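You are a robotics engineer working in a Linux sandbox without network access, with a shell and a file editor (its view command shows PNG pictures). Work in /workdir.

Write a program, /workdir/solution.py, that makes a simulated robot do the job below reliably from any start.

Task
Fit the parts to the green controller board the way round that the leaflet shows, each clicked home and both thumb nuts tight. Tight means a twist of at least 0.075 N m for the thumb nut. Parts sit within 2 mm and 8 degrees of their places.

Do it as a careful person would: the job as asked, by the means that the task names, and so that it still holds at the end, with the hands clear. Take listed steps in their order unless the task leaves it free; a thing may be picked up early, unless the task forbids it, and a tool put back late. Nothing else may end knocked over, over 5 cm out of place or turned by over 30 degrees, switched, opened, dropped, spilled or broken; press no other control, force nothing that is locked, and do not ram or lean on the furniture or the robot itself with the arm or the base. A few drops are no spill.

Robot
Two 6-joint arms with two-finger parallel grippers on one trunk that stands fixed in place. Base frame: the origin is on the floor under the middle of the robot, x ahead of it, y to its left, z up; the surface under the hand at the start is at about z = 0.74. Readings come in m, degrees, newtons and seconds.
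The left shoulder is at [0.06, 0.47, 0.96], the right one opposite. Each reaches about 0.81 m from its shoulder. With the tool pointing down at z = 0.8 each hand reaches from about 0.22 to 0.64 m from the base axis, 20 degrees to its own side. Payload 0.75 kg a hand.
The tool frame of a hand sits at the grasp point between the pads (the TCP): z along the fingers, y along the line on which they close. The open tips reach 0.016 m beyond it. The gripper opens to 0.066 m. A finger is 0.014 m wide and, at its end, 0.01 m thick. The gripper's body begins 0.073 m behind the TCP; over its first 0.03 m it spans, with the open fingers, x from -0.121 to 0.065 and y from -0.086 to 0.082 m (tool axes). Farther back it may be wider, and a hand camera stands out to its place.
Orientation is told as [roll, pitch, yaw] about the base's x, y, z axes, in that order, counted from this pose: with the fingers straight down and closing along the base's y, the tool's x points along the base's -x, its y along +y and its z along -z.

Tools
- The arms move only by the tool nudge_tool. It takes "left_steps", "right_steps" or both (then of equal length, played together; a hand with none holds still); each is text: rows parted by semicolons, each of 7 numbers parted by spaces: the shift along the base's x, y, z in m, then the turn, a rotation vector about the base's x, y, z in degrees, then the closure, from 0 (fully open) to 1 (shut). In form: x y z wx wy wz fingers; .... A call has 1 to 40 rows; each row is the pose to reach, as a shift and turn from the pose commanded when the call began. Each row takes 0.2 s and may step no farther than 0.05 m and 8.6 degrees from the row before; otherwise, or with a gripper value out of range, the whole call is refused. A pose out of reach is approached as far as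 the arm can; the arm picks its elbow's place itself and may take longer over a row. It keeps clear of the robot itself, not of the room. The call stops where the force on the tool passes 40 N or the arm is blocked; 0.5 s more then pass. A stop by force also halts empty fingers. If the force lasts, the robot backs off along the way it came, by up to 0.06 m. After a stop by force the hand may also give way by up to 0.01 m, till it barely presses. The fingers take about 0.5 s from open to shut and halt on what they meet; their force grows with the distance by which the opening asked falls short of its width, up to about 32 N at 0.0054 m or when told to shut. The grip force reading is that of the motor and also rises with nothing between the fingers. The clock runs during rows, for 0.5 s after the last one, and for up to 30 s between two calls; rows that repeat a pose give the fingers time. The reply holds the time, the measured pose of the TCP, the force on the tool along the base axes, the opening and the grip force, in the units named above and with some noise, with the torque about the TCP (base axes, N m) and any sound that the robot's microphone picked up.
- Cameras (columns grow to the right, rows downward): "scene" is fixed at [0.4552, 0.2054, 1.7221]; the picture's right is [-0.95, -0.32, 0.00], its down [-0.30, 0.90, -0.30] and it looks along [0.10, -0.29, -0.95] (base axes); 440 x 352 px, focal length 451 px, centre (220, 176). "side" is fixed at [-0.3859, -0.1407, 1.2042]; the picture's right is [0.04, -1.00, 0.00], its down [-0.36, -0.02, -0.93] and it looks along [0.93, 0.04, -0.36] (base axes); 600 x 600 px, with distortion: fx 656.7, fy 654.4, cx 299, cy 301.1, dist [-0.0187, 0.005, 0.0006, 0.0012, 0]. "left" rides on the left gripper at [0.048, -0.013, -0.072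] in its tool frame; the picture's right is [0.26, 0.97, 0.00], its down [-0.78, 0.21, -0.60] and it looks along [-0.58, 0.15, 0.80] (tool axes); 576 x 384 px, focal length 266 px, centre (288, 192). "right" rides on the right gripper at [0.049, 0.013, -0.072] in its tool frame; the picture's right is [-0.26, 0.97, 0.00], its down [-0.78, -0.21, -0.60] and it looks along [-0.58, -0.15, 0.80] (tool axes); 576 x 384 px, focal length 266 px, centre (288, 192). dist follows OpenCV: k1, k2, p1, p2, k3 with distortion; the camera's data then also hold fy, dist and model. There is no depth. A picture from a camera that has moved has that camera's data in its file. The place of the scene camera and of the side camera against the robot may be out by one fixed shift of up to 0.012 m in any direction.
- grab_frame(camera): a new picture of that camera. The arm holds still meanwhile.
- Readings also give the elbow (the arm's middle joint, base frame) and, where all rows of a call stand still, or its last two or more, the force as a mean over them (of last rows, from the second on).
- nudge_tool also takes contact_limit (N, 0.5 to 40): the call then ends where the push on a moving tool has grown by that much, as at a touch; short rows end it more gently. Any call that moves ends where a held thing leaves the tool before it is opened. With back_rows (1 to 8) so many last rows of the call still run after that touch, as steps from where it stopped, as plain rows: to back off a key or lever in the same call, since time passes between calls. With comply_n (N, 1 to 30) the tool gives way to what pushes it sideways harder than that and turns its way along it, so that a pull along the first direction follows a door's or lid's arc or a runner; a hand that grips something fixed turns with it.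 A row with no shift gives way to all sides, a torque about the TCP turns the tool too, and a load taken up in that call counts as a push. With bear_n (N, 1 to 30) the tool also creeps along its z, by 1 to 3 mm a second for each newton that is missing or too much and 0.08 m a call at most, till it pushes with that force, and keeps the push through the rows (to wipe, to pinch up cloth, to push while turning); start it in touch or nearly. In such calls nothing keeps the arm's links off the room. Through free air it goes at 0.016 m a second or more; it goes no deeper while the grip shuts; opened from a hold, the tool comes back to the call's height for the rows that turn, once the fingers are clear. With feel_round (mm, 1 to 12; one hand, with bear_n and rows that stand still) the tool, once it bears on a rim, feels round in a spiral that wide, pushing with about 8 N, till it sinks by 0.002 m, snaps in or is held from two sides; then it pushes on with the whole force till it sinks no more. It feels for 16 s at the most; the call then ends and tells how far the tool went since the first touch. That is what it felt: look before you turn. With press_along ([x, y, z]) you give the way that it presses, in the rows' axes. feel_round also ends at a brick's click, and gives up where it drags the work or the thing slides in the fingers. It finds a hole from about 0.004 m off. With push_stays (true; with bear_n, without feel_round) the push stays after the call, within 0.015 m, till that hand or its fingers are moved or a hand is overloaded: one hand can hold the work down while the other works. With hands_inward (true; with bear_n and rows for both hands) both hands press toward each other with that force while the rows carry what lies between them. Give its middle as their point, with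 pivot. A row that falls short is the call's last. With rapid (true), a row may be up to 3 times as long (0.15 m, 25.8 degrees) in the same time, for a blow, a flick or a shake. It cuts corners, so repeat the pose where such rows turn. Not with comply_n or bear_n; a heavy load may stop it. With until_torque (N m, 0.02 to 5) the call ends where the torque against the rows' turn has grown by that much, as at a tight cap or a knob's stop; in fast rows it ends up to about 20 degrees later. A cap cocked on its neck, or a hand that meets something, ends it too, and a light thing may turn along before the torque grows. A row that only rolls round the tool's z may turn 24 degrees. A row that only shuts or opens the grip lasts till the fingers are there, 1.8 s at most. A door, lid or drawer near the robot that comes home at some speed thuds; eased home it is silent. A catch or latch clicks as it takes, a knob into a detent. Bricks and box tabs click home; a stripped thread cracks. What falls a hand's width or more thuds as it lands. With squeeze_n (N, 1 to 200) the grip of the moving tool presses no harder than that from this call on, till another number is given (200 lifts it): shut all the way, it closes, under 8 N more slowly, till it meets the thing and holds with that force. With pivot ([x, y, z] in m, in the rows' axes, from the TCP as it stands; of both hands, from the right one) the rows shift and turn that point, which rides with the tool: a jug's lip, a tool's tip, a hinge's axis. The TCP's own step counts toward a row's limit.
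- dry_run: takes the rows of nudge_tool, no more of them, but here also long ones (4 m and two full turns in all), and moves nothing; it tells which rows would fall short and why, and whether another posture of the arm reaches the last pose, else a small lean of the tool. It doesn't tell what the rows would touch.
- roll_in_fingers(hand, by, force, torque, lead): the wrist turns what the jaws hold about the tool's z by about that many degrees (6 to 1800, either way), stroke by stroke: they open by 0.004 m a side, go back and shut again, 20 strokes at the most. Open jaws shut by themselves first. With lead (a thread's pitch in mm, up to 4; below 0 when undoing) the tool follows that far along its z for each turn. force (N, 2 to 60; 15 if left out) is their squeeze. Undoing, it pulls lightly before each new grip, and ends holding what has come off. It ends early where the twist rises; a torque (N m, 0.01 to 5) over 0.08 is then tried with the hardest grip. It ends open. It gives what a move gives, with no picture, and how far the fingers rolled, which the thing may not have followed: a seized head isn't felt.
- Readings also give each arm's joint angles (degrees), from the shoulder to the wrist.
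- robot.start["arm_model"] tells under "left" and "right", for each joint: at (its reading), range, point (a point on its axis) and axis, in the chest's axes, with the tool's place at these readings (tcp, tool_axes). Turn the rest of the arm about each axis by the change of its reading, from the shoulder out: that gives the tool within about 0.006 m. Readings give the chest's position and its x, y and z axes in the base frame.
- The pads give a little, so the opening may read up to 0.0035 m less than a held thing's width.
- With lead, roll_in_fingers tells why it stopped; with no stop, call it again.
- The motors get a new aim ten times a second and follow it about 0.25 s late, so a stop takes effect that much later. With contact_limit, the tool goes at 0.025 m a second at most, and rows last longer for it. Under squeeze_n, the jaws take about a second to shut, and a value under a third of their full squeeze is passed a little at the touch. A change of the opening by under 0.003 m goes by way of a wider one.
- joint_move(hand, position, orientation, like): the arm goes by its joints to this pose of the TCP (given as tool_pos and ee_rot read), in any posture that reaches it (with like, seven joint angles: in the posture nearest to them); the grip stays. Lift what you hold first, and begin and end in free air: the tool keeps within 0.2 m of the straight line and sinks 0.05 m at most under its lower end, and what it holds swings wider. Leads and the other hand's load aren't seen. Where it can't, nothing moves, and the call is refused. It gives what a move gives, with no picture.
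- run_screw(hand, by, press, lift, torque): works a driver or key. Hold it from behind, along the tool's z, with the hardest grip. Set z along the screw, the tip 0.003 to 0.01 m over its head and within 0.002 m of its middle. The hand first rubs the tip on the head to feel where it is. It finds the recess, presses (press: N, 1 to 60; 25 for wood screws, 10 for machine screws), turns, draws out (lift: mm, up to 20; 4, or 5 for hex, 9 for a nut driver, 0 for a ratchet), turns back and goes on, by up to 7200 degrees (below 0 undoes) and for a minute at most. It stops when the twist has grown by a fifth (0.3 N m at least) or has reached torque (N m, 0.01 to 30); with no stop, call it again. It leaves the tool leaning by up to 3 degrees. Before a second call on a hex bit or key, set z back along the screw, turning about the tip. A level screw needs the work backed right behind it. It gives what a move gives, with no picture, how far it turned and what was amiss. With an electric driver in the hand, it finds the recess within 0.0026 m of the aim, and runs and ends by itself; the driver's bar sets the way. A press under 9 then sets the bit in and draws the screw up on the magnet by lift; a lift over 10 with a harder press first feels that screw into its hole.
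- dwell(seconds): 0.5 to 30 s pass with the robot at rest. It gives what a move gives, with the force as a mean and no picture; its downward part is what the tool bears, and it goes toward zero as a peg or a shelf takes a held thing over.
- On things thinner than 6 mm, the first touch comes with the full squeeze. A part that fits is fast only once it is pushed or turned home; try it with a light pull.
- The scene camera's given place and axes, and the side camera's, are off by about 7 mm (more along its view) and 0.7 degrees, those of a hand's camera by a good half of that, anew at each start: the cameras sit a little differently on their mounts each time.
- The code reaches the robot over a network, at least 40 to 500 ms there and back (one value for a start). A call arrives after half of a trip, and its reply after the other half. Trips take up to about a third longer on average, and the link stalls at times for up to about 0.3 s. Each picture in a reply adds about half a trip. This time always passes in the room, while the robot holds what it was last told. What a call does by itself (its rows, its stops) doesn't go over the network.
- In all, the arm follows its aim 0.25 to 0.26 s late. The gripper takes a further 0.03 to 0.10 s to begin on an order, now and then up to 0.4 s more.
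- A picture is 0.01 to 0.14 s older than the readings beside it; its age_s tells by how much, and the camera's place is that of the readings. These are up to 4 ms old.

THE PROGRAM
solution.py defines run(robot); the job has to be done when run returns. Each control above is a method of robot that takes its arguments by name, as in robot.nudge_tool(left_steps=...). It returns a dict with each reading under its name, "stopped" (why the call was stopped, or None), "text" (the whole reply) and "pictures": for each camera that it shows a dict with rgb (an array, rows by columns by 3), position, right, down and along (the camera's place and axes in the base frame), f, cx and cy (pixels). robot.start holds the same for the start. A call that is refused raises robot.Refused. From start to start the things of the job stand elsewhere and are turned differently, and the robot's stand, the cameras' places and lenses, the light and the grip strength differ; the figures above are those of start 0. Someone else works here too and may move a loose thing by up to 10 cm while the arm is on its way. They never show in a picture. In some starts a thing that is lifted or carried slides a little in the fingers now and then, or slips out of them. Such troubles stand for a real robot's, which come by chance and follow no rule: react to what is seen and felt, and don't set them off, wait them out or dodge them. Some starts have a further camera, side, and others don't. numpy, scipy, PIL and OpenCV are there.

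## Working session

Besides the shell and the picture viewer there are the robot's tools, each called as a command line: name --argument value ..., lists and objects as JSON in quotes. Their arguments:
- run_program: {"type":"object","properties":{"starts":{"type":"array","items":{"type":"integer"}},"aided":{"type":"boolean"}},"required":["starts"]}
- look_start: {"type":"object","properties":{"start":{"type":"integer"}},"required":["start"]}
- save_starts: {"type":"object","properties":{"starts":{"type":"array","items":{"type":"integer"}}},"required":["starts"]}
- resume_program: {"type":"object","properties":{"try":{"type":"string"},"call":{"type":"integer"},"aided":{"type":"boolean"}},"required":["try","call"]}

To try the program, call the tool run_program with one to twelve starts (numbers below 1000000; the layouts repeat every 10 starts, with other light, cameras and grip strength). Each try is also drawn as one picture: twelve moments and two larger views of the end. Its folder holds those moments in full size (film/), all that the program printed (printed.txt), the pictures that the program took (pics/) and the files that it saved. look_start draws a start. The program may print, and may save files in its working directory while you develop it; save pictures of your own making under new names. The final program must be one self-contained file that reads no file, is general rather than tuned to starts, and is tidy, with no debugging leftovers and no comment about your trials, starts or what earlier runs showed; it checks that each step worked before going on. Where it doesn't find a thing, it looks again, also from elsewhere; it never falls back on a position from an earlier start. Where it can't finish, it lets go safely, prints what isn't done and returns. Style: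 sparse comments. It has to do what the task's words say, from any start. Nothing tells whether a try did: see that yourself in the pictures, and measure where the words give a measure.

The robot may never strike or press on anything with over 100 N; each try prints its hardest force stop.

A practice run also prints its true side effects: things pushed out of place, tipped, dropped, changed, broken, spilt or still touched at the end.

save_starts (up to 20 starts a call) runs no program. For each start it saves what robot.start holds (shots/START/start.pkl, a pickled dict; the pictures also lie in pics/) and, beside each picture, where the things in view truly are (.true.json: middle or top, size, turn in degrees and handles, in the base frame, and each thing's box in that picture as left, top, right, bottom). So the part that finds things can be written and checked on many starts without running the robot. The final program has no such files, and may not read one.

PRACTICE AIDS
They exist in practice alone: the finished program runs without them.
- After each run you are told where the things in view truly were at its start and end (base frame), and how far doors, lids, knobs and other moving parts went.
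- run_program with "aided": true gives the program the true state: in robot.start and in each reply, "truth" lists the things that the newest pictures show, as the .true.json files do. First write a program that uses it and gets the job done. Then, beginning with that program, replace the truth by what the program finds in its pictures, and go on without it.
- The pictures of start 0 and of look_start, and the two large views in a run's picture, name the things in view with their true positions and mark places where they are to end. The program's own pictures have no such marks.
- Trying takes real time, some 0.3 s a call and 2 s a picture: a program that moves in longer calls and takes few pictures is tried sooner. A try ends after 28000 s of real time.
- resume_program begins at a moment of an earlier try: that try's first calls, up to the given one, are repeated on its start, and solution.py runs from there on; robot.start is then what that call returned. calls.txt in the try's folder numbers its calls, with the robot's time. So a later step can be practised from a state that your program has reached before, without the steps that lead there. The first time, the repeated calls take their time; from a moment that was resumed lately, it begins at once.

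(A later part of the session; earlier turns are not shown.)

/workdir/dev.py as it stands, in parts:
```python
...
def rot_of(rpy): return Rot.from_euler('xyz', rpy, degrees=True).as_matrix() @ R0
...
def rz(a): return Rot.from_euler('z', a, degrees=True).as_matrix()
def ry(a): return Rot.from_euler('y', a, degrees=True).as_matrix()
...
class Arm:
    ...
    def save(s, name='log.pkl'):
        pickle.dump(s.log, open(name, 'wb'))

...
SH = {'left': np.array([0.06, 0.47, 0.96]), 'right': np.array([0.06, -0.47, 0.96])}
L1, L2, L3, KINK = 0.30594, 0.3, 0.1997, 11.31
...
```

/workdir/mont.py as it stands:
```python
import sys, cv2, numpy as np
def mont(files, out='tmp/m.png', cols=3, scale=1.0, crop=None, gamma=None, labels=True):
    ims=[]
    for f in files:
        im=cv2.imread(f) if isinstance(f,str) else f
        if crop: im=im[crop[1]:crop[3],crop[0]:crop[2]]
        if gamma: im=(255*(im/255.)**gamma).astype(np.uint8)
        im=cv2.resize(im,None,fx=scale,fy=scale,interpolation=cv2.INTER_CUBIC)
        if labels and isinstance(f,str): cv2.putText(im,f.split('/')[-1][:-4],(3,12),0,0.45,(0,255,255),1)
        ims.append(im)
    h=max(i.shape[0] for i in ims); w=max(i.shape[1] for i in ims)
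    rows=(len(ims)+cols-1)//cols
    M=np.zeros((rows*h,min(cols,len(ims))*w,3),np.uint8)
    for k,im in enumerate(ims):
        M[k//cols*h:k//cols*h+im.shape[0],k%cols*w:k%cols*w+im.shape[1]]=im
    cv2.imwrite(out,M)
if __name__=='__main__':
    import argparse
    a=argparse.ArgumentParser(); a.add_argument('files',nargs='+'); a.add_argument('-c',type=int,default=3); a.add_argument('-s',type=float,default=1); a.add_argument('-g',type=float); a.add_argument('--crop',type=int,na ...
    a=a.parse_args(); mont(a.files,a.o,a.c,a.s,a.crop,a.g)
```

View /workdir/tmp/m.png

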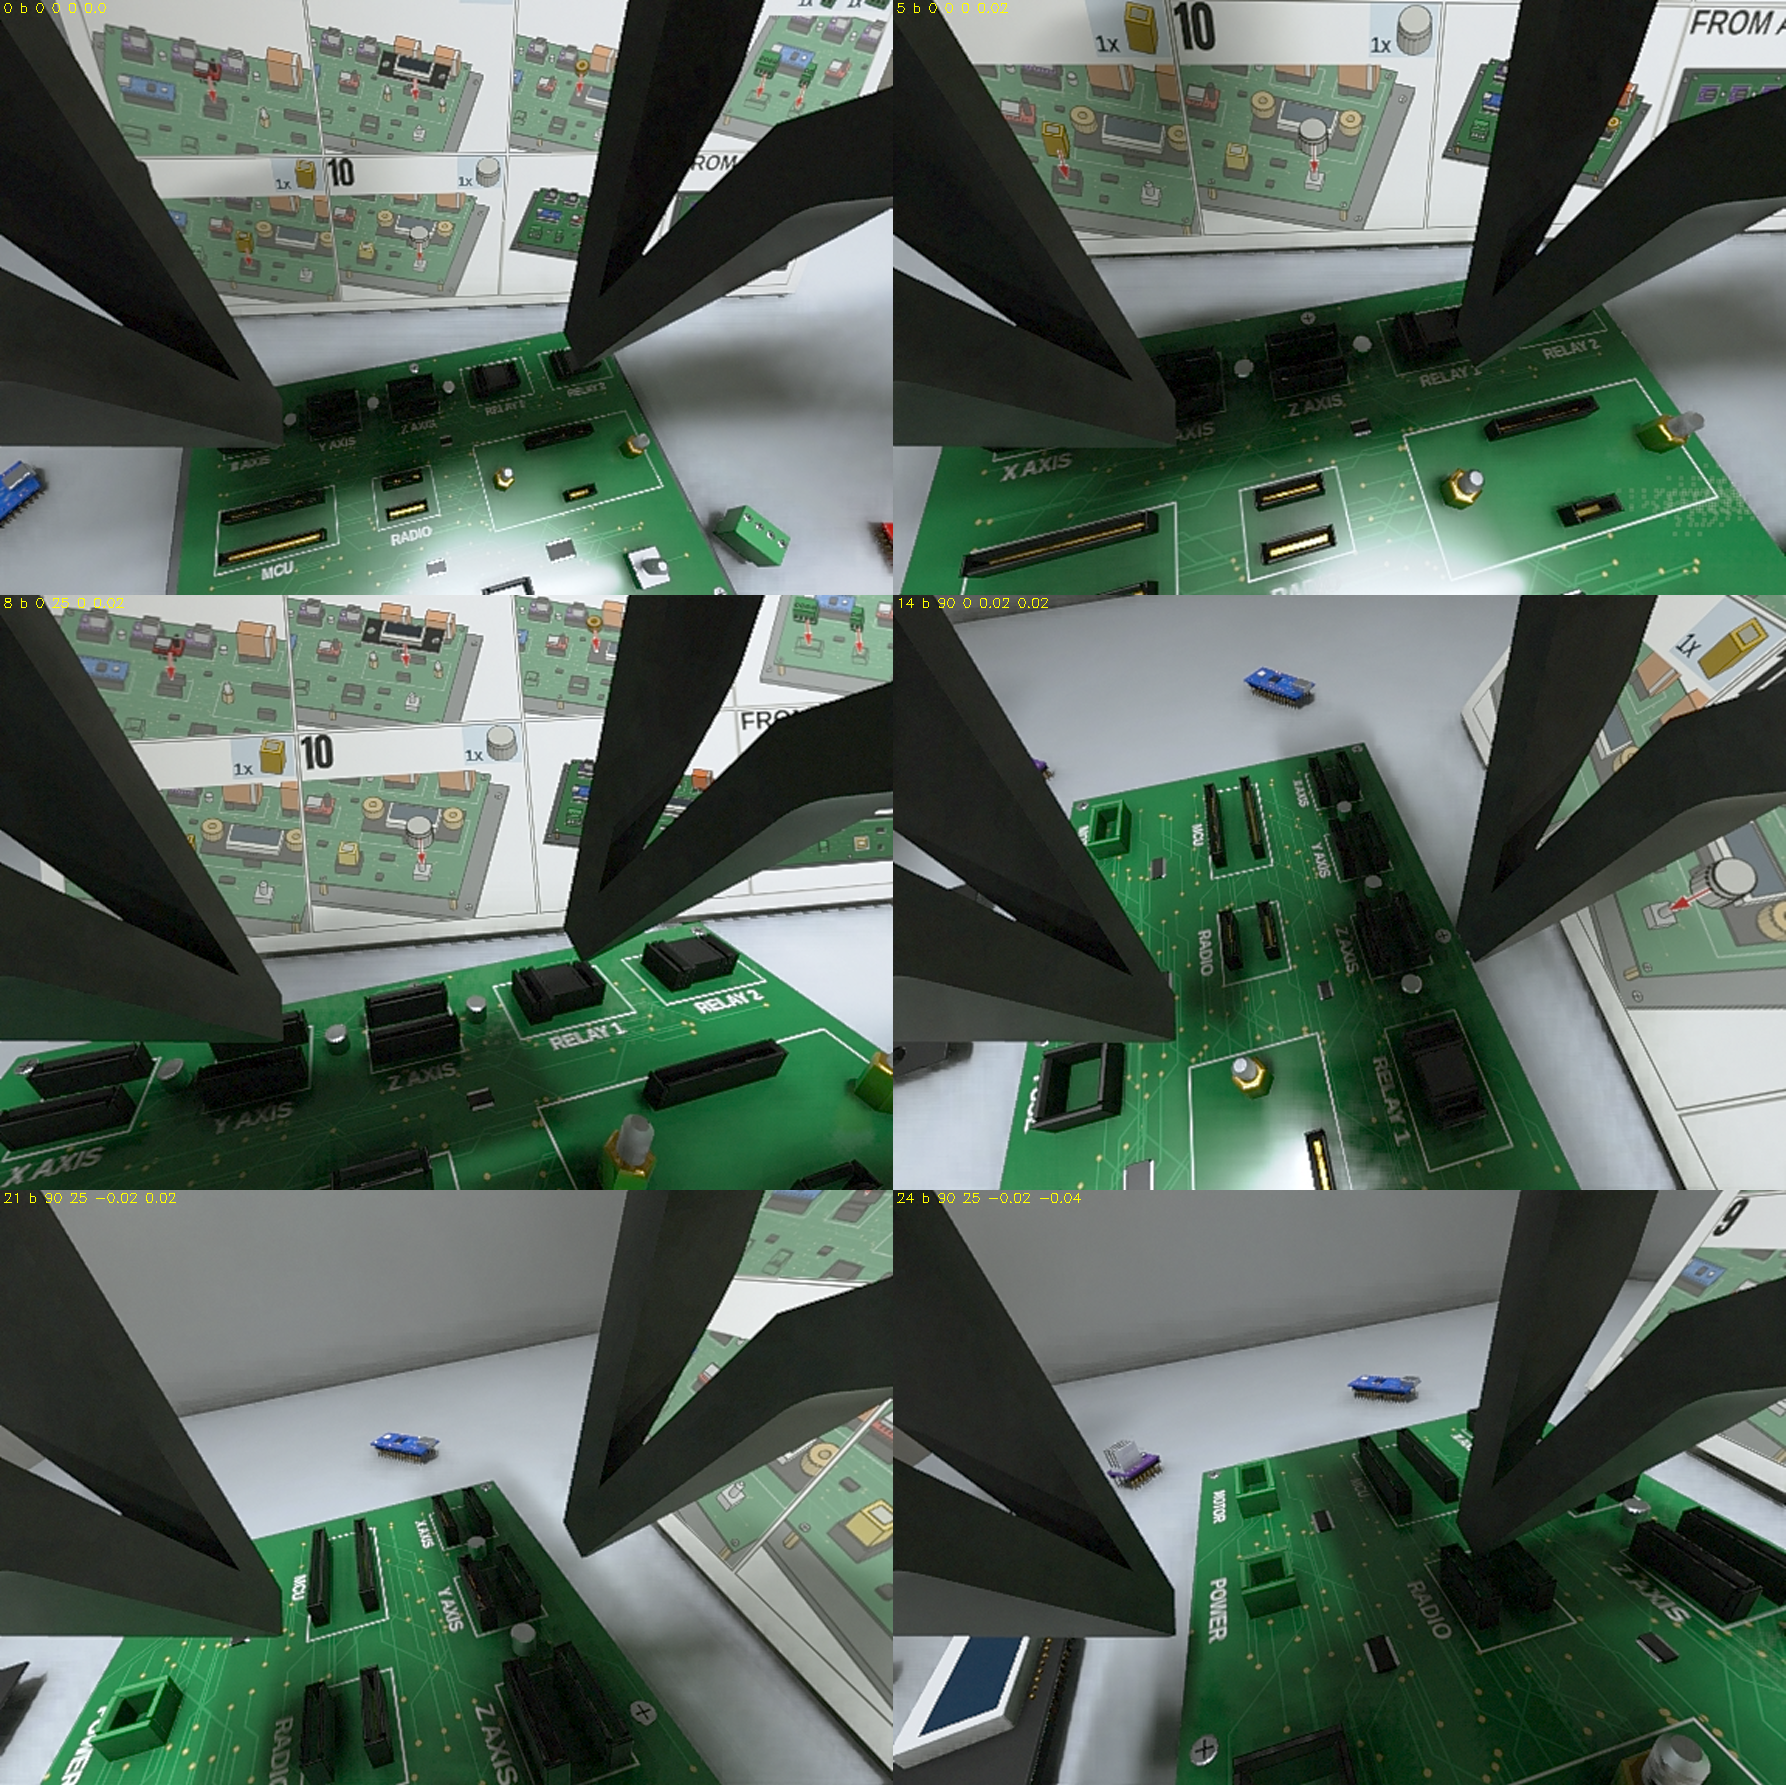

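```bash
cd /workdir; cat > bmap.py <<'EOF'
from dev import *
from mont import mont
def campose(pic):
    R=np.stack([pic['right'],pic['down'],pic['along']],1); R=Rot.from_matrix(R).as_matrix()
    T=np.eye(4); T[:3,:3]=R; T[:3,3]=pic['position']; return T
def Kof(pic): return np.array([[pic['f'],0,pic['cx']],[0,pic['f'],pic['cy']],[0,0,1.]])
def pose(R,p):
    T=np.eye(4); T[:3,:3]=R; T[:3,3]=p; return T
inv=np.linalg.inv
RES=0.25e-3; W,H=1000,680
def grid2b(res=RES,W=W,H=H): return np.array([[res,0,-res*W/2],[0,-res,res*H/2],[0,0,1.]])
def bortho(img,K,Tbc,res=RES,W=W,H=H,z=0,flags=cv2.INTER_CUBIC):
    T=inv(Tbc); Hm=K@np.stack([T[:3,0],T[:3,1],T[:3,3]+z*T[:3,2]],1)@grid2b(res,W,H)
    return cv2.warpPerspective(img,Hm,(W,H),flags=flags|cv2.WARP_INVERSE_MAP),Hm
if __name__=='__main__':
    ims=[]
    for f,c,yaw,idx in (('runs/005_start3/log.pkl',[0.486,-0.184,0.757],-135,[0,2,14]),('runs/005_start4/log.pkl',[0.524,0.22,0.757],-90,[0,2,16])):
        L=pickle.load(open(f,'rb')); Tb=pose(rz(yaw),c)
        for i in idx:
            o,_=bortho(L[i]['rgb'],Kof(L[i]),inv(Tb)@campose(L[i]))
            ims.append(o[:,:,::-1])
    mont([ims[k] for k in (0,3,1,4,2,5)],cols=2,gamma=0.6,scale=0.9)
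EOF
python3 bmap.py
```

```text
(no output)
```

View /workdir/tmp/m.png

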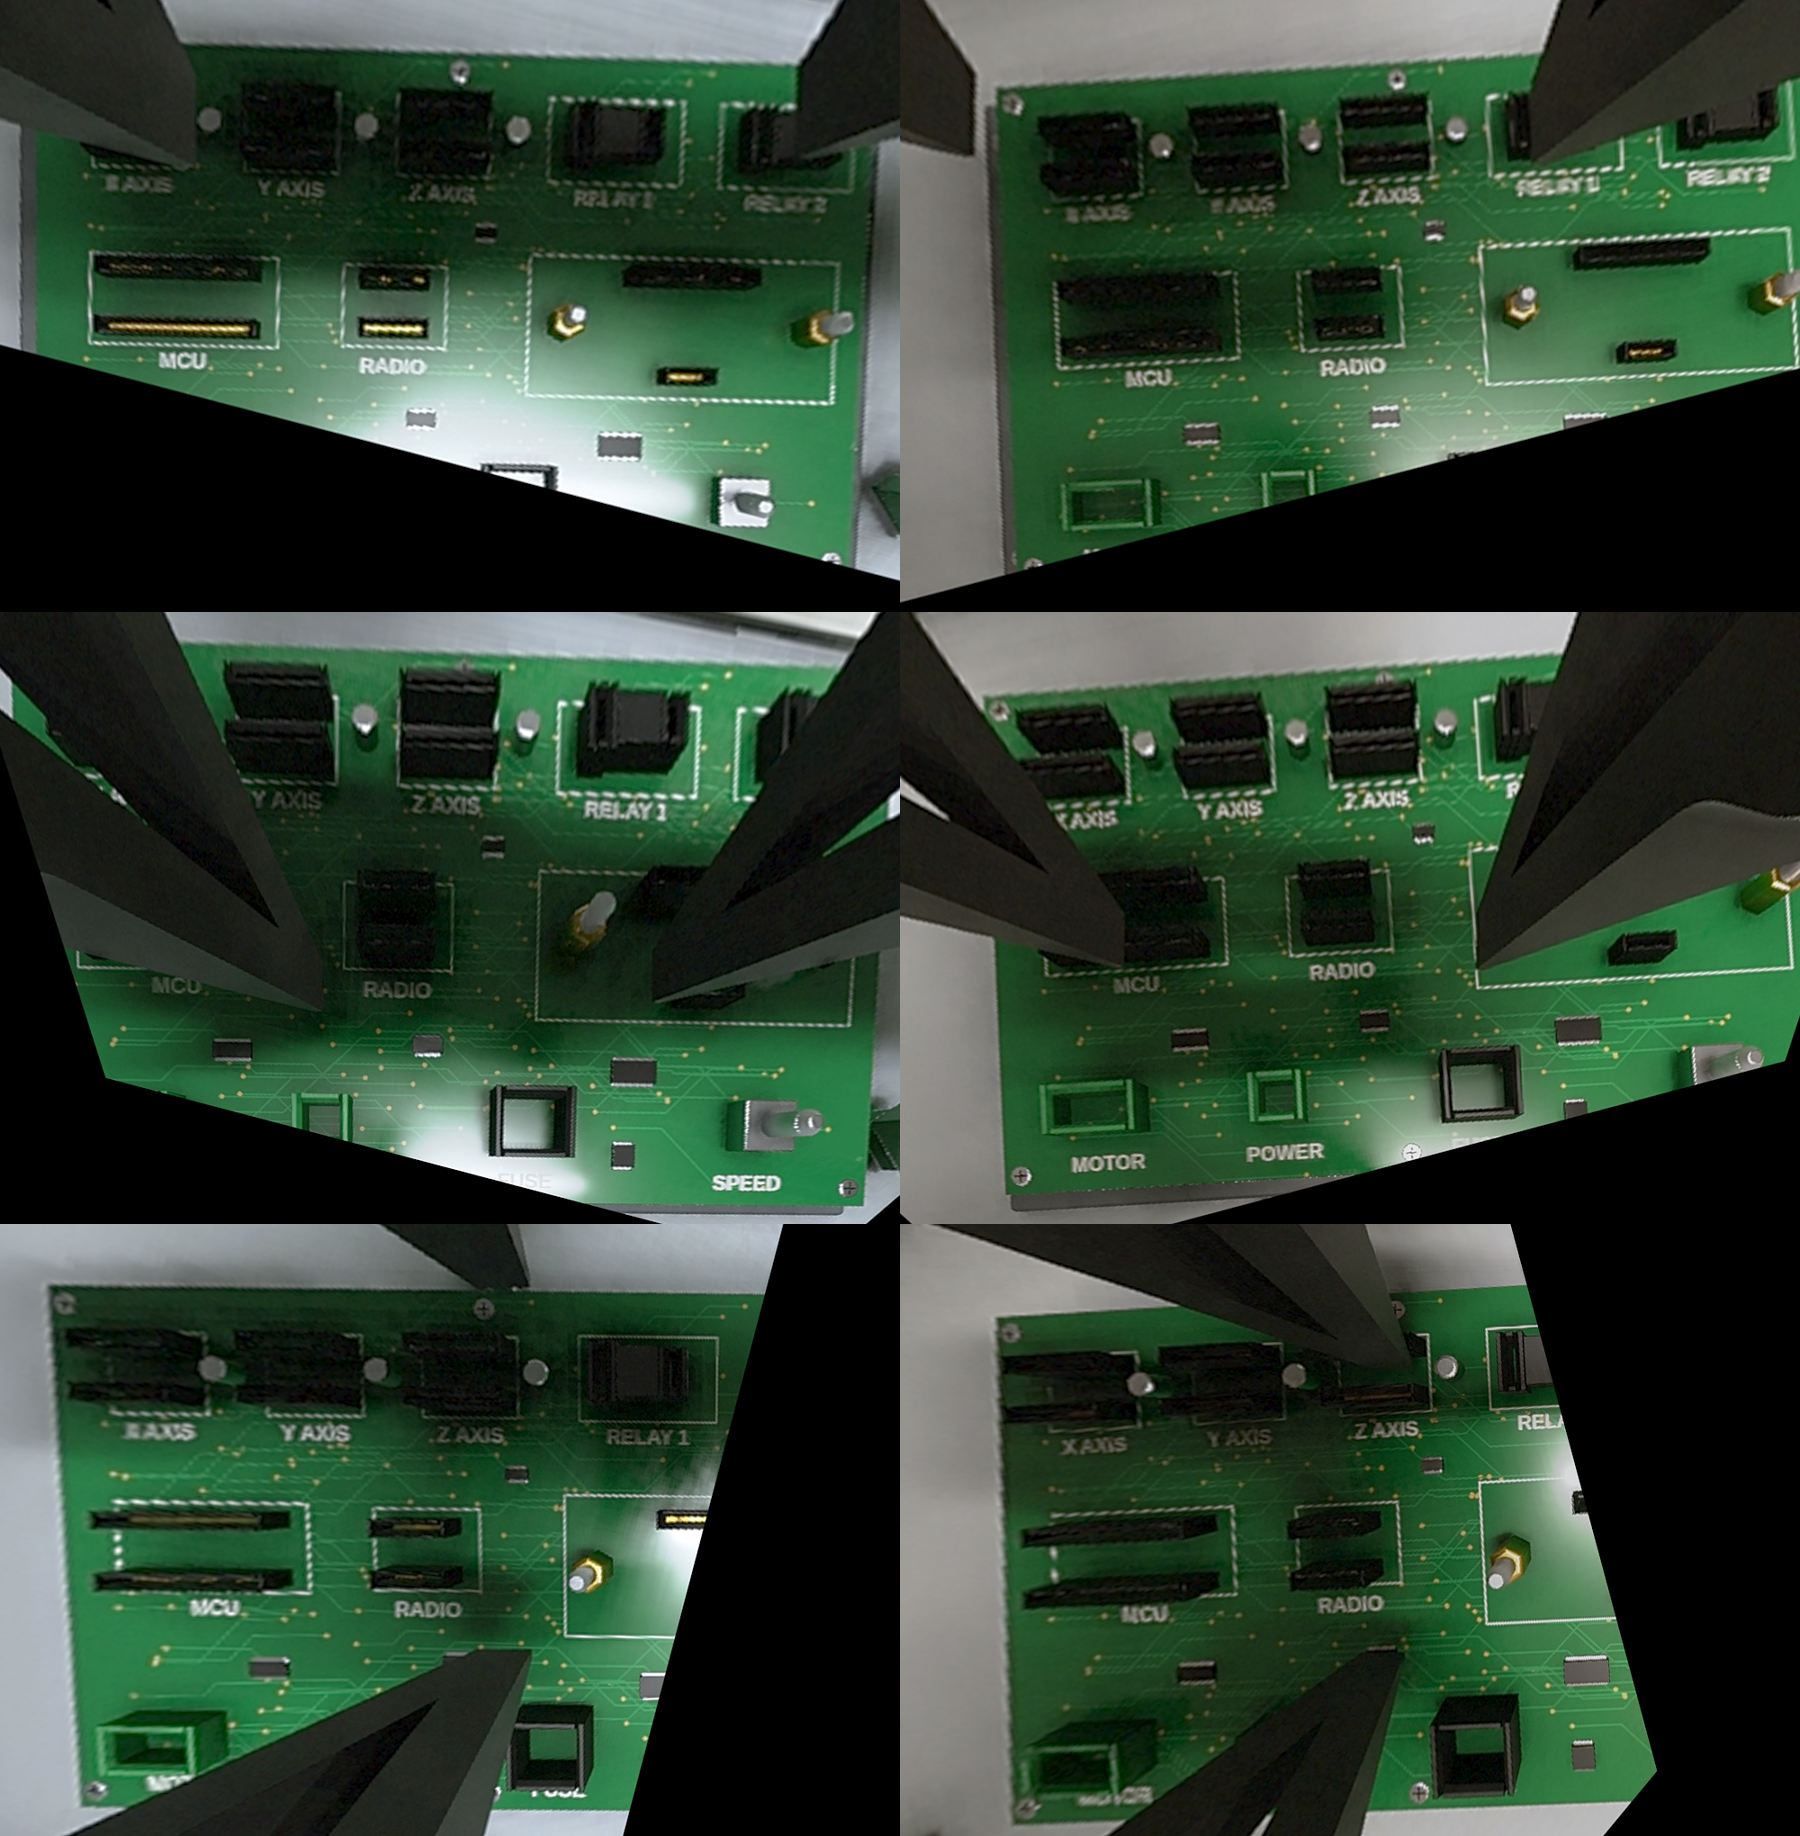

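```bash
cd /workdir; cat > bmap2.py <<'EOF'
from bmap import *
from scipy.optimize import least_squares
from scipy import sparse
V=[]
for f,c,yaw in (('runs/005_start3/log.pkl',[0.486,-0.184,0.757],-135),('runs/005_start4/log.pkl',[0.524,0.22,0.757],-90)):
    for i,p in enumerate(pickle.load(open(f,'rb'))):
        V.append(dict(pic=p,K=Kof(p),T=inv(pose(rz(yaw),c))@campose(p),run=f[5:15],i=i,ok=False))
def feat(v,T):
    rgb=v['pic']['rgb'].astype(np.float32)
    o,Hm=bortho(rgb,v['K'],T); valid,_=bortho(np.ones(rgb.shape[:2],np.float32),v['K'],T,flags=cv2.INTER_NEAREST)
    # local scale px per ortho px
    yy,xx=np.mgrid[0:H,0:W]; w=Hm[2,0]*xx+Hm[2,1]*yy+Hm[2,2]
    scale=np.sqrt(np.abs(np.linalg.det(Hm)/np.maximum(w,1e-9)**3)); valid=valid*(w>0.02)
    k=np.ones((11,11),np.uint8)
    R=o[...,0]; bg=cv2.morphologyEx(cv2.GaussianBlur(R,(0,0),1),cv2.MORPH_OPEN,k)
    med=cv2.medianBlur(np.clip(o,0,255).astype(np.uint8),21).astype(np.float32)
    green=(med[...,1]-np.maximum(med[...,0],med[...,2]*0.8))/(med[...,1]+3)
    F=np.clip((R-bg)/(med[...,1]+6),0,1.0)
    m=(green>0.25)&(cv2.erode(valid,k)>0)
    return F*m,m*np.minimum(scale,0.9)**4,Hm,o,med
def px2b(p): return (np.c_[p,np.ones(len(p))]@grid2b().T)[:,:2]
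def peak(r):
    _,mx,_,(x,y)=cv2.minMaxLoc(r)
    if 0<x<r.shape[1]-1 and 0<y<r.shape[0]-1:
        dx=(r[y,x+1]-r[y,x-1])/(2*(2*mx-r[y,x+1]-r[y,x-1])+1e-9); dy=(r[y+1,x]-r[y-1,x])/(2*(2*mx-r[y+1,x]-r[y-1,x])+1e-9)
        return mx,x+dx,y+dy
    return 0,x,y
def matches(v,T,M,Wt,s,h=24,step=24,blur=1.):
    F,m,Hm,_,_=feat(v,T); F=cv2.GaussianBlur(F,(0,0),blur); Mb=cv2.GaussianBlur(M,(0,0),blur)
    Fp=cv2.copyMakeBorder(F,s,s,s,s,0); out=[]
    for y in range(h,H-h,step):
        for x in range(h,W-h,step):
            t=Mb[y-h:y+h+1,x-h:x+h+1]
            if (Wt[y-h:y+h,x-h:x+h]>0).mean()<0.6 or t.std()<0.015 or (m[y-h:y+h,x-h:x+h]>0.005).mean()<(0.3 if s>20 else 0.6): continue
            r=cv2.matchTemplate(Fp[y-h:y+h+2*s+1,x-h:x+h+2*s+1],t,cv2.TM_CCOEFF_NORMED)
            c,px,py=peak(r)
            if c>0.55:
                q=Hm@[x+px-s,y+py-s,1]; out.append((x,y,q[0]/q[2],q[1]/q[2],c))
    return np.array(out).reshape(-1,5)
def T2v(T): Ti=inv(T); return np.r_[Rot.from_matrix(Ti[:3,:3]).as_rotvec(),Ti[:3,3]]
def v2T(v): return inv(pose(Rot.from_rotvec(v[:3]).as_matrix(),v[3:]))
def pnp(v,m,T,tol):
    if len(m)<10: return None,0
    P=np.c_[px2b(m[:,:2]),np.zeros(len(m))]; uv=m[:,2:4].copy()
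    Hh,inl=cv2.findHomography(P[:,:2]*1000,uv,cv2.RANSAC,tol)
    if Hh is None or inl.sum()<10: return None,0
    inl=inl.ravel()>0; x=T2v(T)
    _,r,t=cv2.solvePnP(P[inl],uv[inl],v['K'],None,x[:3].copy(),x[3:].copy(),True)
    e=np.linalg.norm(cv2.projectPoints(P,r,t,v['K'],None)[0][:,0]-uv,axis=1)
    return v2T(np.r_[r.ravel(),t.ravel()]),(e<tol).sum()
def mosaic():
    S=np.zeros((H,W),np.float32); Wt=S.copy()
    for v in V:
        if v['ok']: F,m,_,_,_=feat(v,v['T']); S+=F*m; Wt+=m
    return (S/(Wt+1e-9)).astype(np.float32),Wt
def ba():
    M,Wt=mosaic(); obs=[]; vs=[v for v in V if v['ok']]
    for k,v in enumerate(vs):
        for m in matches(v,v['T'],M,Wt,6): obs.append((k,*m))
    obs=np.array(obs); keys,pid=np.unique(obs[:,1:3],axis=0,return_inverse=True); cid=obs[:,0].astype(int)
    P0=px2b(keys); n=len(vs); Ks=np.array([v['K'] for v in vs])
    def res(x):
        C=x[:6*n].reshape(n,6); P=x[6*n:].reshape(-1,2)
        Q=Rot.from_rotvec(C[cid,:3]).apply(np.c_[P[pid],np.zeros(len(pid))])+C[cid,3:]
        u=np.einsum('nij,nj->ni',Ks[cid],Q); return np.r_[(u[:,:2]/u[:,2:]-obs[:,3:5]).ravel(),(P-P0).ravel()*5]
    A=sparse.lil_matrix((2*len(obs)+P0.size,6*n+P0.size),dtype=int); r=np.arange(len(obs))
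    for d in (0,1):
        for j in range(6): A[2*r+d,6*cid+j]=1
        for j in range(2): A[2*r+d,6*n+2*pid+j]=1
    A[2*len(obs)+np.arange(P0.size),6*n+np.arange(P0.size)]=1
    x=np.r_[np.concatenate([T2v(v['T']) for v in vs]),P0.ravel()]
    for it in range(12):
        from scipy.optimize._numdiff import approx_derivative
        f=res(x); J=approx_derivative(res,x,sparsity=A,method='2-point',abs_step=1e-7); w=1/(1+(f/0.4)**2)
        Jw=sparse.diags(w)@J; x=x-sparse.linalg.spsolve((J.T@Jw).tocsc(),Jw.T@f)
    print('ba',n,len(obs),np.median(np.abs(res(x)[:2*len(obs)])),np.abs(x[6*n:]-P0.ravel()).max())
    for k,v in enumerate(vs): v['T']=v2T(x[6*k:6*k+6])
if __name__=='__main__':
    V[2]['ok']=True
    for rnd in range(3):
        M,Wt=mosaic(); cnt=0
        for v in V:
            if v['ok']: continue
            T,n=pnp(v,matches(v,v['T'],M,Wt,80,h=30,step=30,blur=2),v['T'],3)
            if T is None or n<10: continue
            for s in (20,6):
                if T is not None: T,n=pnp(v,matches(v,T,M,Wt,s),T,1.2)
            if T is not None and n>=30 and np.linalg.norm(T[:3,3]-v['T'][:3,3])<0.04:
                v['T']=T; v['ok']=True; cnt+=1
                if cnt%4==1: M,Wt=mosaic()
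        print(rnd,sum(v['ok'] for v in V),len(V)); ba()
    ba()
    pickle.dump([(v['T'],v['ok']) for v in V],open('tmp/bposes.pkl','wb'))
    M,Wt=mosaic(); cv2.imwrite('tmp/m.png',cv2.resize(np.clip(M*400,0,255).astype(np.uint8),None,fx=1.6,fy=1.6))
EOF
time python3 bmap2.py
```

```text
0 74 79
ba 74 17318 0.0895604816419393 0.0053777405839873504
1 75 79
ba 75 18448 0.07009941891100624 0.0012824506967235652
2 75 79
ba 75 18481 0.06952435844294769 0.0011745632813383797
ba 75 18499 0.06962508613916896 0.0012371190143209074
real	8m51.867s
user	8m58.068s
sys	0m11.056s
```

View /workdir/tmp/m.png

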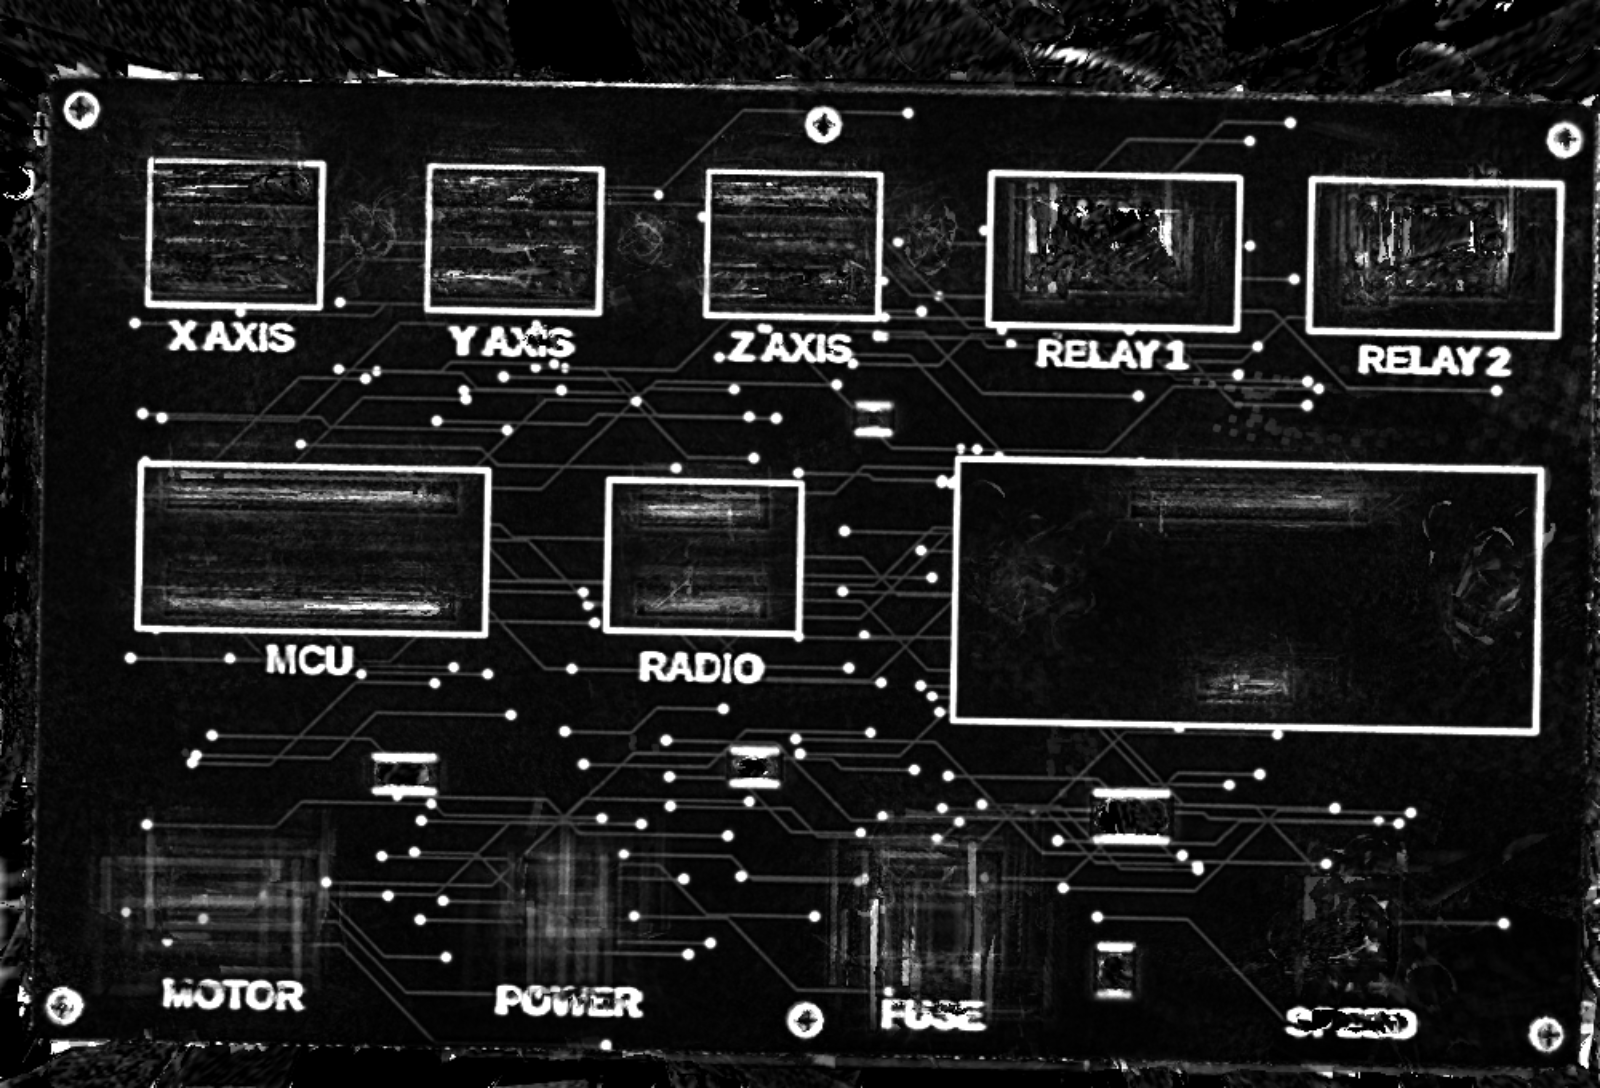

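```bash
cd /workdir; cat > bmap3.py <<'EOF'
from bmap2 import *
for v,(T,o) in zip(V,pickle.load(open('tmp/bposes.pkl','rb'))): v['T']=T; v['ok']=o
AX={}
def fk(side,q):
    F=rz(q[0])@ry(q[1]+q[2]); R=F@rz(q[3])@ry(q[4])@rz(q[5]+180)@rz(0)
    p=SH[side]+rz(q[0])@ry(q[1]+KINK)@[0,0,L1]+F@[0,0,L2]+R[:,2]*L3
    return pose(R,p)
for run,side in (('005_start3','right'),('005_start4','left')):
    vs=[v for v in V if v['ok'] and v['run']==run]
    A=np.array([v['T'][:3,3] for v in vs]); B=np.array([v['pic']['position'] for v in vs])
    Tt=[pose(rot_of(v['pic']['read'][side+'_ee_rot']),v['pic']['read'][side+'_tool_pos']) for v in vs]
    Q=np.array([ik(side,T[:3,3],T[:3,:3]) for T in Tt])
    he=np.mean([inv(T)@campose(v['pic']) for T,v in zip(Tt,vs)],0); he[:3,:3]=Rot.from_matrix(he[:3,:3]).as_matrix()
    print(run,len(vs),'fk check',np.abs(fk(side,Q[0])-Tt[0]).max(),'he',he[:3,3])
    def model(x,mode):
        s=x[0]; Tb=pose(rz(x[1]),x[2:5]); dh=pose(Rot.from_rotvec(x[5:8],degrees=True).as_matrix(),x[8:11]/1000); out=[]
        for v,q in zip(vs,Q):
            T=v['T'].copy(); T[:3,3]*=s; true=Tb@T
            dq=x[11:17].copy()
            if mode>0:
                T0=fk(side,q); w=T0[:3,3]-T0[:3,2]*L3-SH[side]; r=np.hypot(*w[:2]); e=L1*np.sin(np.radians(q[1]+KINK))
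                dq[1]+=x[17]*(r-0.5)/0.1; dq[2]+=x[18]*(r-e-0.25)/0.1
                F=rz(q[0])@ry(q[1]+q[2]); a3=F[:,2]; a4=(F@rz(q[3]))[:,1]; a5=T0[:3,2]
                m=np.cross(T0[:3,:3]@[-0.02,0,0.1],[0,0,-10.])
                dq[3]+=x[19]*m@a3+x[22]*np.tanh(m@a3/0.05); dq[4]+=x[20]*m@a4+x[23]*np.tanh(m@a4/0.05); dq[5]+=x[21]*m@a5
            pred=fk(side,q+dq)@he@dh
            tcp=true@inv(he@dh); tp=fk(side,q+dq)
            out.append(np.r_[(tcp[:3,3]-tp[:3,3])*1000,Rot.from_matrix(true[:3,:3]@pred[:3,:3].T).as_rotvec(degrees=True)*3])
        return np.array(out)
    for mode in (0,1):
        x=np.zeros(24); x[0]=0.9; x[1]=-135 if side=='right' else -90; x[2:5]=B.mean(0); x[4]=0.757
        r=least_squares(lambda x:np.r_[model(x,mode).ravel(),x[5:8]*2,x[8:11]*.3,x[11:]*0.3],x,loss='soft_l1')
        e=model(r.x,mode); np.set_printoptions(precision=3,suppress=True,linewidth=200)
        print(mode,r.x[:5],r.x[5:11],r.x[11:17],r.x[17:]); print('   rms',e.std(0)/[1,1,1,3,3,3])
    for v,ee,q in list(zip(vs,e,Q))[:0]: print(v['pic']['tag'],ee.round(1),q.round(0))
EOF
python3 bmap3.py
```

```text
005_start3 36 fk check 1.4166019980035867 he [ 0.04831648  0.01280057 -0.07292475]
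0 [   0.916 -132.866    0.469   -0.182    0.762] [-0.533 -0.008 -0.046 -3.114  2.752  7.414] [   0.002   -0.388    0.517    3.307    1.506 -183.163] [0. 0. 0. 0. 0. 0. 0.]
   rms [0.166 0.166 0.186 0.072 0.057 0.048]
1 [   0.917 -132.865    0.47    -0.182    0.763] [-0.546 -0.007 -0.046 -3.077  3.147  7.045] [   0.003   -0.339    0.446    3.315    1.54  -183.167] [ 0.026 -0.132 -0.086 -0.413 -0.183 -0.029  0.033]
   rms [0.154 0.141 0.191 0.058 0.051 0.049]
005_start4 39 fk check 1.9999725844948533 he [ 0.048 -0.013 -0.073]
0 [  0.915 -88.474   0.53    0.209   0.762] [-0.041  0.06   0.003 -2.766  1.009 -1.089] [  -0.001    0.076    0.018    1.399   -0.385 -177.718] [0. 0. 0. 0. 0. 0. 0.]
   rms [0.13  0.185 0.191 0.064 0.06  0.05 ]
1 [  0.916 -88.45    0.53    0.209   0.762] [-0.053  0.067  0.008 -2.755  1.028 -1.095] [  -0.002    0.103    0.01     1.405   -0.393 -177.745] [ 0.01  -0.057  0.571  0.111 -0.01  -0.083 -0.028]
   rms [0.129 0.175 0.192 0.06  0.058 0.052]
```

```bash
cd /workdir; cat >> dev.py <<'EOF'
def pose(R,p):
    T=np.eye(4); T[:3,:3]=R; T[:3,3]=p; return T
inv=np.linalg.inv
def fk(side,q):
    F=rz(q[0])@ry(q[1]+q[2]); R=F@rz(q[3])@ry(q[4])@rz(q[5])
    p=SH[side]+rz(q[0])@ry(q[1]+KINK)@[0,0,L1]+F@[0,0,L2]+R[:,2]*L3
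    return pose(R,p)
EOF
cat > bmap4.py <<'EOF'
from bmap2 import *
for v,(T,o) in zip(V,pickle.load(open('tmp/bposes.pkl','rb'))): v['T']=T; v['ok']=o
S=px2b((np.array([(81,110),(1564,140),(63,1005),(1545,1034)])+0.5)/1.6-0.5)
c=S.mean(0); d=(S[1]-S[0]+S[3]-S[2])/2; ang=np.degrees(np.arctan2(d[1],d[0])); s=0.212/np.linalg.norm(d)
print(c,ang,s,np.linalg.norm(S[0]-S[2]+S[1]-S[3])/2*s)
G=inv(pose(rz(ang),[*c,0]))
for v in V:
    v['T']=G@v['T']; v['T'][:3,3]*=s
VV=[v for v in V if v['ok']]
pickle.dump(VV,open('tmp/bviews.pkl','wb'))
M,Wt=mosaic(); np.save('tmp/mosaic.npy',M)
# outlines
def prof(x0,x1,y0,y1,ax):
    a=M[int(H/2-y1*4):int(H/2-y0*4)+1,int(W/2+x0*4):int(W/2+x1*4)+1]
    p=np.median(a,axis=ax); p=np.clip(p-p.max()*0.3,0,None); i=(p*np.arange(len(p))).sum()/p.sum()
    return ((int(W/2+x0*4)+i)-W/2)/4 if ax==0 else (H/2-(int(H/2-y1*4)+i))/4
for r in [(148,158,324,309),(428,165,603,315),(707,171,882,319),(990,172,1242,331),(1310,178,1562,338),(139,462,490,636),(607,479,803,636),(955,458,1542,733)]:
    q=px2b((np.array([r[:2],r[2:]])+0.5)/1.6-0.5); q=(G[:2,:2]@q.T).T+G[:2,3]; q*=s*1000
    x0,y1,x1,y0=q.ravel()
    o=[prof(x0-1.2,x0+1.2,y0+2,y1-2,0),prof(x1-1.2,x1+1.2,y0+2,y1-2,0),prof(x0+2,x1-2,y0-1.2,y0+1.2,1),prof(x0+2,x1-2,y1-1.2,y1+1.2,1)]
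    print(np.round(o,2),'centre',np.round([(o[0]+o[1])/2,(o[2]+o[3])/2],2),'size',np.round([o[1]-o[0],o[3]-o[2]],2))
EOF
time python3 bmap4.py
```

```text
[ 0.00202344 -0.00436719] -1.139967932338195 0.9150296515575288 0.1279170401702018
[-95.97 -71.33  36.48  57.08] centre [-83.65  46.78] size [24.64 20.6 ]
[-56.02 -31.44  36.51  57.07] centre [-43.73  46.79] size [24.58 20.56]
[-16.13   8.45  36.51  57.06] centre [-3.84 46.78] size [24.58 20.55]
[24.25 59.83 35.97 57.65] centre [42.04 46.81] size [35.58 21.68]
[ 70.14 105.71  35.98  57.66] centre [87.92 46.82] size [35.56 21.68]
[-96.48 -46.79  -9.85  13.74] centre [-71.63   1.95] size [49.69 23.59]
[-29.51  -1.96  -8.81  12.74] centre [-15.73   1.97] size [27.56 21.55]
[ 20.27 103.64 -20.75  16.74] centre [61.95 -2.  ] size [83.37 37.48]
real	0m12.691s
user	0m13.097s
sys	0m1.021s
```

```bash
cd /workdir; cat > bmap5.py <<'EOF'
from bmap2 import *
import bmap2
VV=pickle.load(open('tmp/bviews.pkl','rb'))
for v in VV:
    v['T'][:3,3]=v['T'][:3,3]*1.0025+[-0.00015,0.000045,0]
pickle.dump(VV,open('tmp/bviews2.pkl','wb'))
bmap2.V[:]=VV
M,Wt=mosaic(); np.save('tmp/mosaic.npy',M)
EOF
python3 bmap5.py; cat > crops.py <<'EOF'
from bmap import *
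def proj(v,P):
    T=inv(v['T']); Q=np.asarray(P,float)/1000@T[:3,:3].T+T[:3,3]; u=Q@v['K'].T; return u[...,:2]/u[...,2:]
def virt(v,c,half,size=440,g=0.5):
    """picture re-aimed at point c (mm), up = z; returns image and projector"""
    C=v['T'][:3,3]*1000; z=np.array(c,float)-C; d=np.linalg.norm(z); z/=d
    x=np.cross(z,[0,0,1.]) if abs(z[2])<0.93 else np.cross(z,[0,1.,0]); x/=np.linalg.norm(x); y=np.cross(z,x)
    R=np.stack([x,y,z],1); f=size/2*d/half; K=np.array([[f,0,size/2],[0,f,size/2],[0,0,1]])
    Hm=v['K']@v['T'][:3,:3].T@R@inv(K)
    im=cv2.warpPerspective(v['pic']['rgb'],Hm,(size,size),flags=cv2.INTER_CUBIC|cv2.WARP_INVERSE_MAP)[:,:,::-1]
    im=(255*(im/max(60,np.percentile(im,99.5))).clip(0,1)**g).astype(np.uint8).copy()
    return im,dict(T=pose(R,C/1000),K=K),d,np.degrees(np.arcsin(-z[2])),np.degrees(np.arctan2(z[1],z[0]))
def box(x0,x1,y0,y1,z0,z1):
    P=np.array([[x,y,z] for x in (x0,x1) for y in (y0,y1) for z in (z0,z1)],float)
    return [(P[a],P[b]) for a in range(8) for b in range(a) if bin(a^b).count('1')==1]
def cyl(x,y,r,z0,z1,n=16):
    a=np.linspace(0,2*np.pi,n+1); E=[]
    for z in (z0,z1):
        P=np.c_[x+r*np.cos(a),y+r*np.sin(a),np.full(n+1,z)]; E+=list(zip(P[:-1],P[1:]))
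    return E
def draw(im,w,E,col=(0,0,255)):
    o=im.copy()
    for a,b in E:
        p=np.round(proj(w,np.array([a,b]))*16).astype(int); cv2.line(o,tuple(p[0]),tuple(p[1]),col,1,cv2.LINE_AA,4)
    return cv2.addWeighted(im,0.5,o,0.5,0)
FING=np.zeros((384,576),np.uint8)
cv2.fillPoly(FING,[np.array([(0,225),(205,135),(220,170),(175,384),(0,384)]),np.array([(368,95),(576,90),(576,384),(500,384),(368,130)])],1)
def best(VV,c,n=4,half=15):
    out=[]
    for k,v in enumerate(VV):
        u=proj(v,np.array(c)+np.array([[0,0,0],[half,0,0],[-half,0,0],[0,half,0],[0,-half,0]])*0.6)
        if not((u>3).all() and (u[:,0]<572).all() and (u[:,1]<380).all()): continue
        m=FING if v['pic']['cam']=='right' else FING[:,::-1]
        if m[u[:,1].astype(int),u[:,0].astype(int)].any(): continue
        d=np.array(c)-v['T'][:3,3]*1000; z=d@v['T'][:3,2]
        if z>0: out.append((z,k,d/np.linalg.norm(d)))
    out.sort(key=lambda t:t[0]); sel=[]
    for lim in (40,25,12):
      for z,k,d in out:
        if len(sel)<n and z<135 and all(np.degrees(np.arccos(min(1,d@e)))>lim for _,e in sel): sel.append((k,d))
    return [k for k,_ in sel]
def sheet(VV,items,n=4,size=440):
    ims=[]
    for c,half,E in items:
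        ks=best(VV,c,n,half)
        for j in range(n):
            if j>=len(ks): ims.append(np.zeros((size,size,3),np.uint8)); continue
            im,w,d,el,az=virt(VV[ks[j]],c,half,size); im=draw(im,w,E)
            cv2.putText(im,f'{ks[j]} d{d:.0f} el{el:.0f} az{az:.0f}',(3,12),0,0.45,(0,255,255),1); ims.append(im)
    mont(ims,cols=n)
EOF
python3 -c "
from crops import *
VV=pickle.load(open('tmp/bviews2.pkl','rb'))
sheet(VV,[((-16,2,4),16,[]),((42,47,4),18,[]),((-4,47,4),16,[]),((30,-2,10),18,[])])
"
```

```text
(no output)
```

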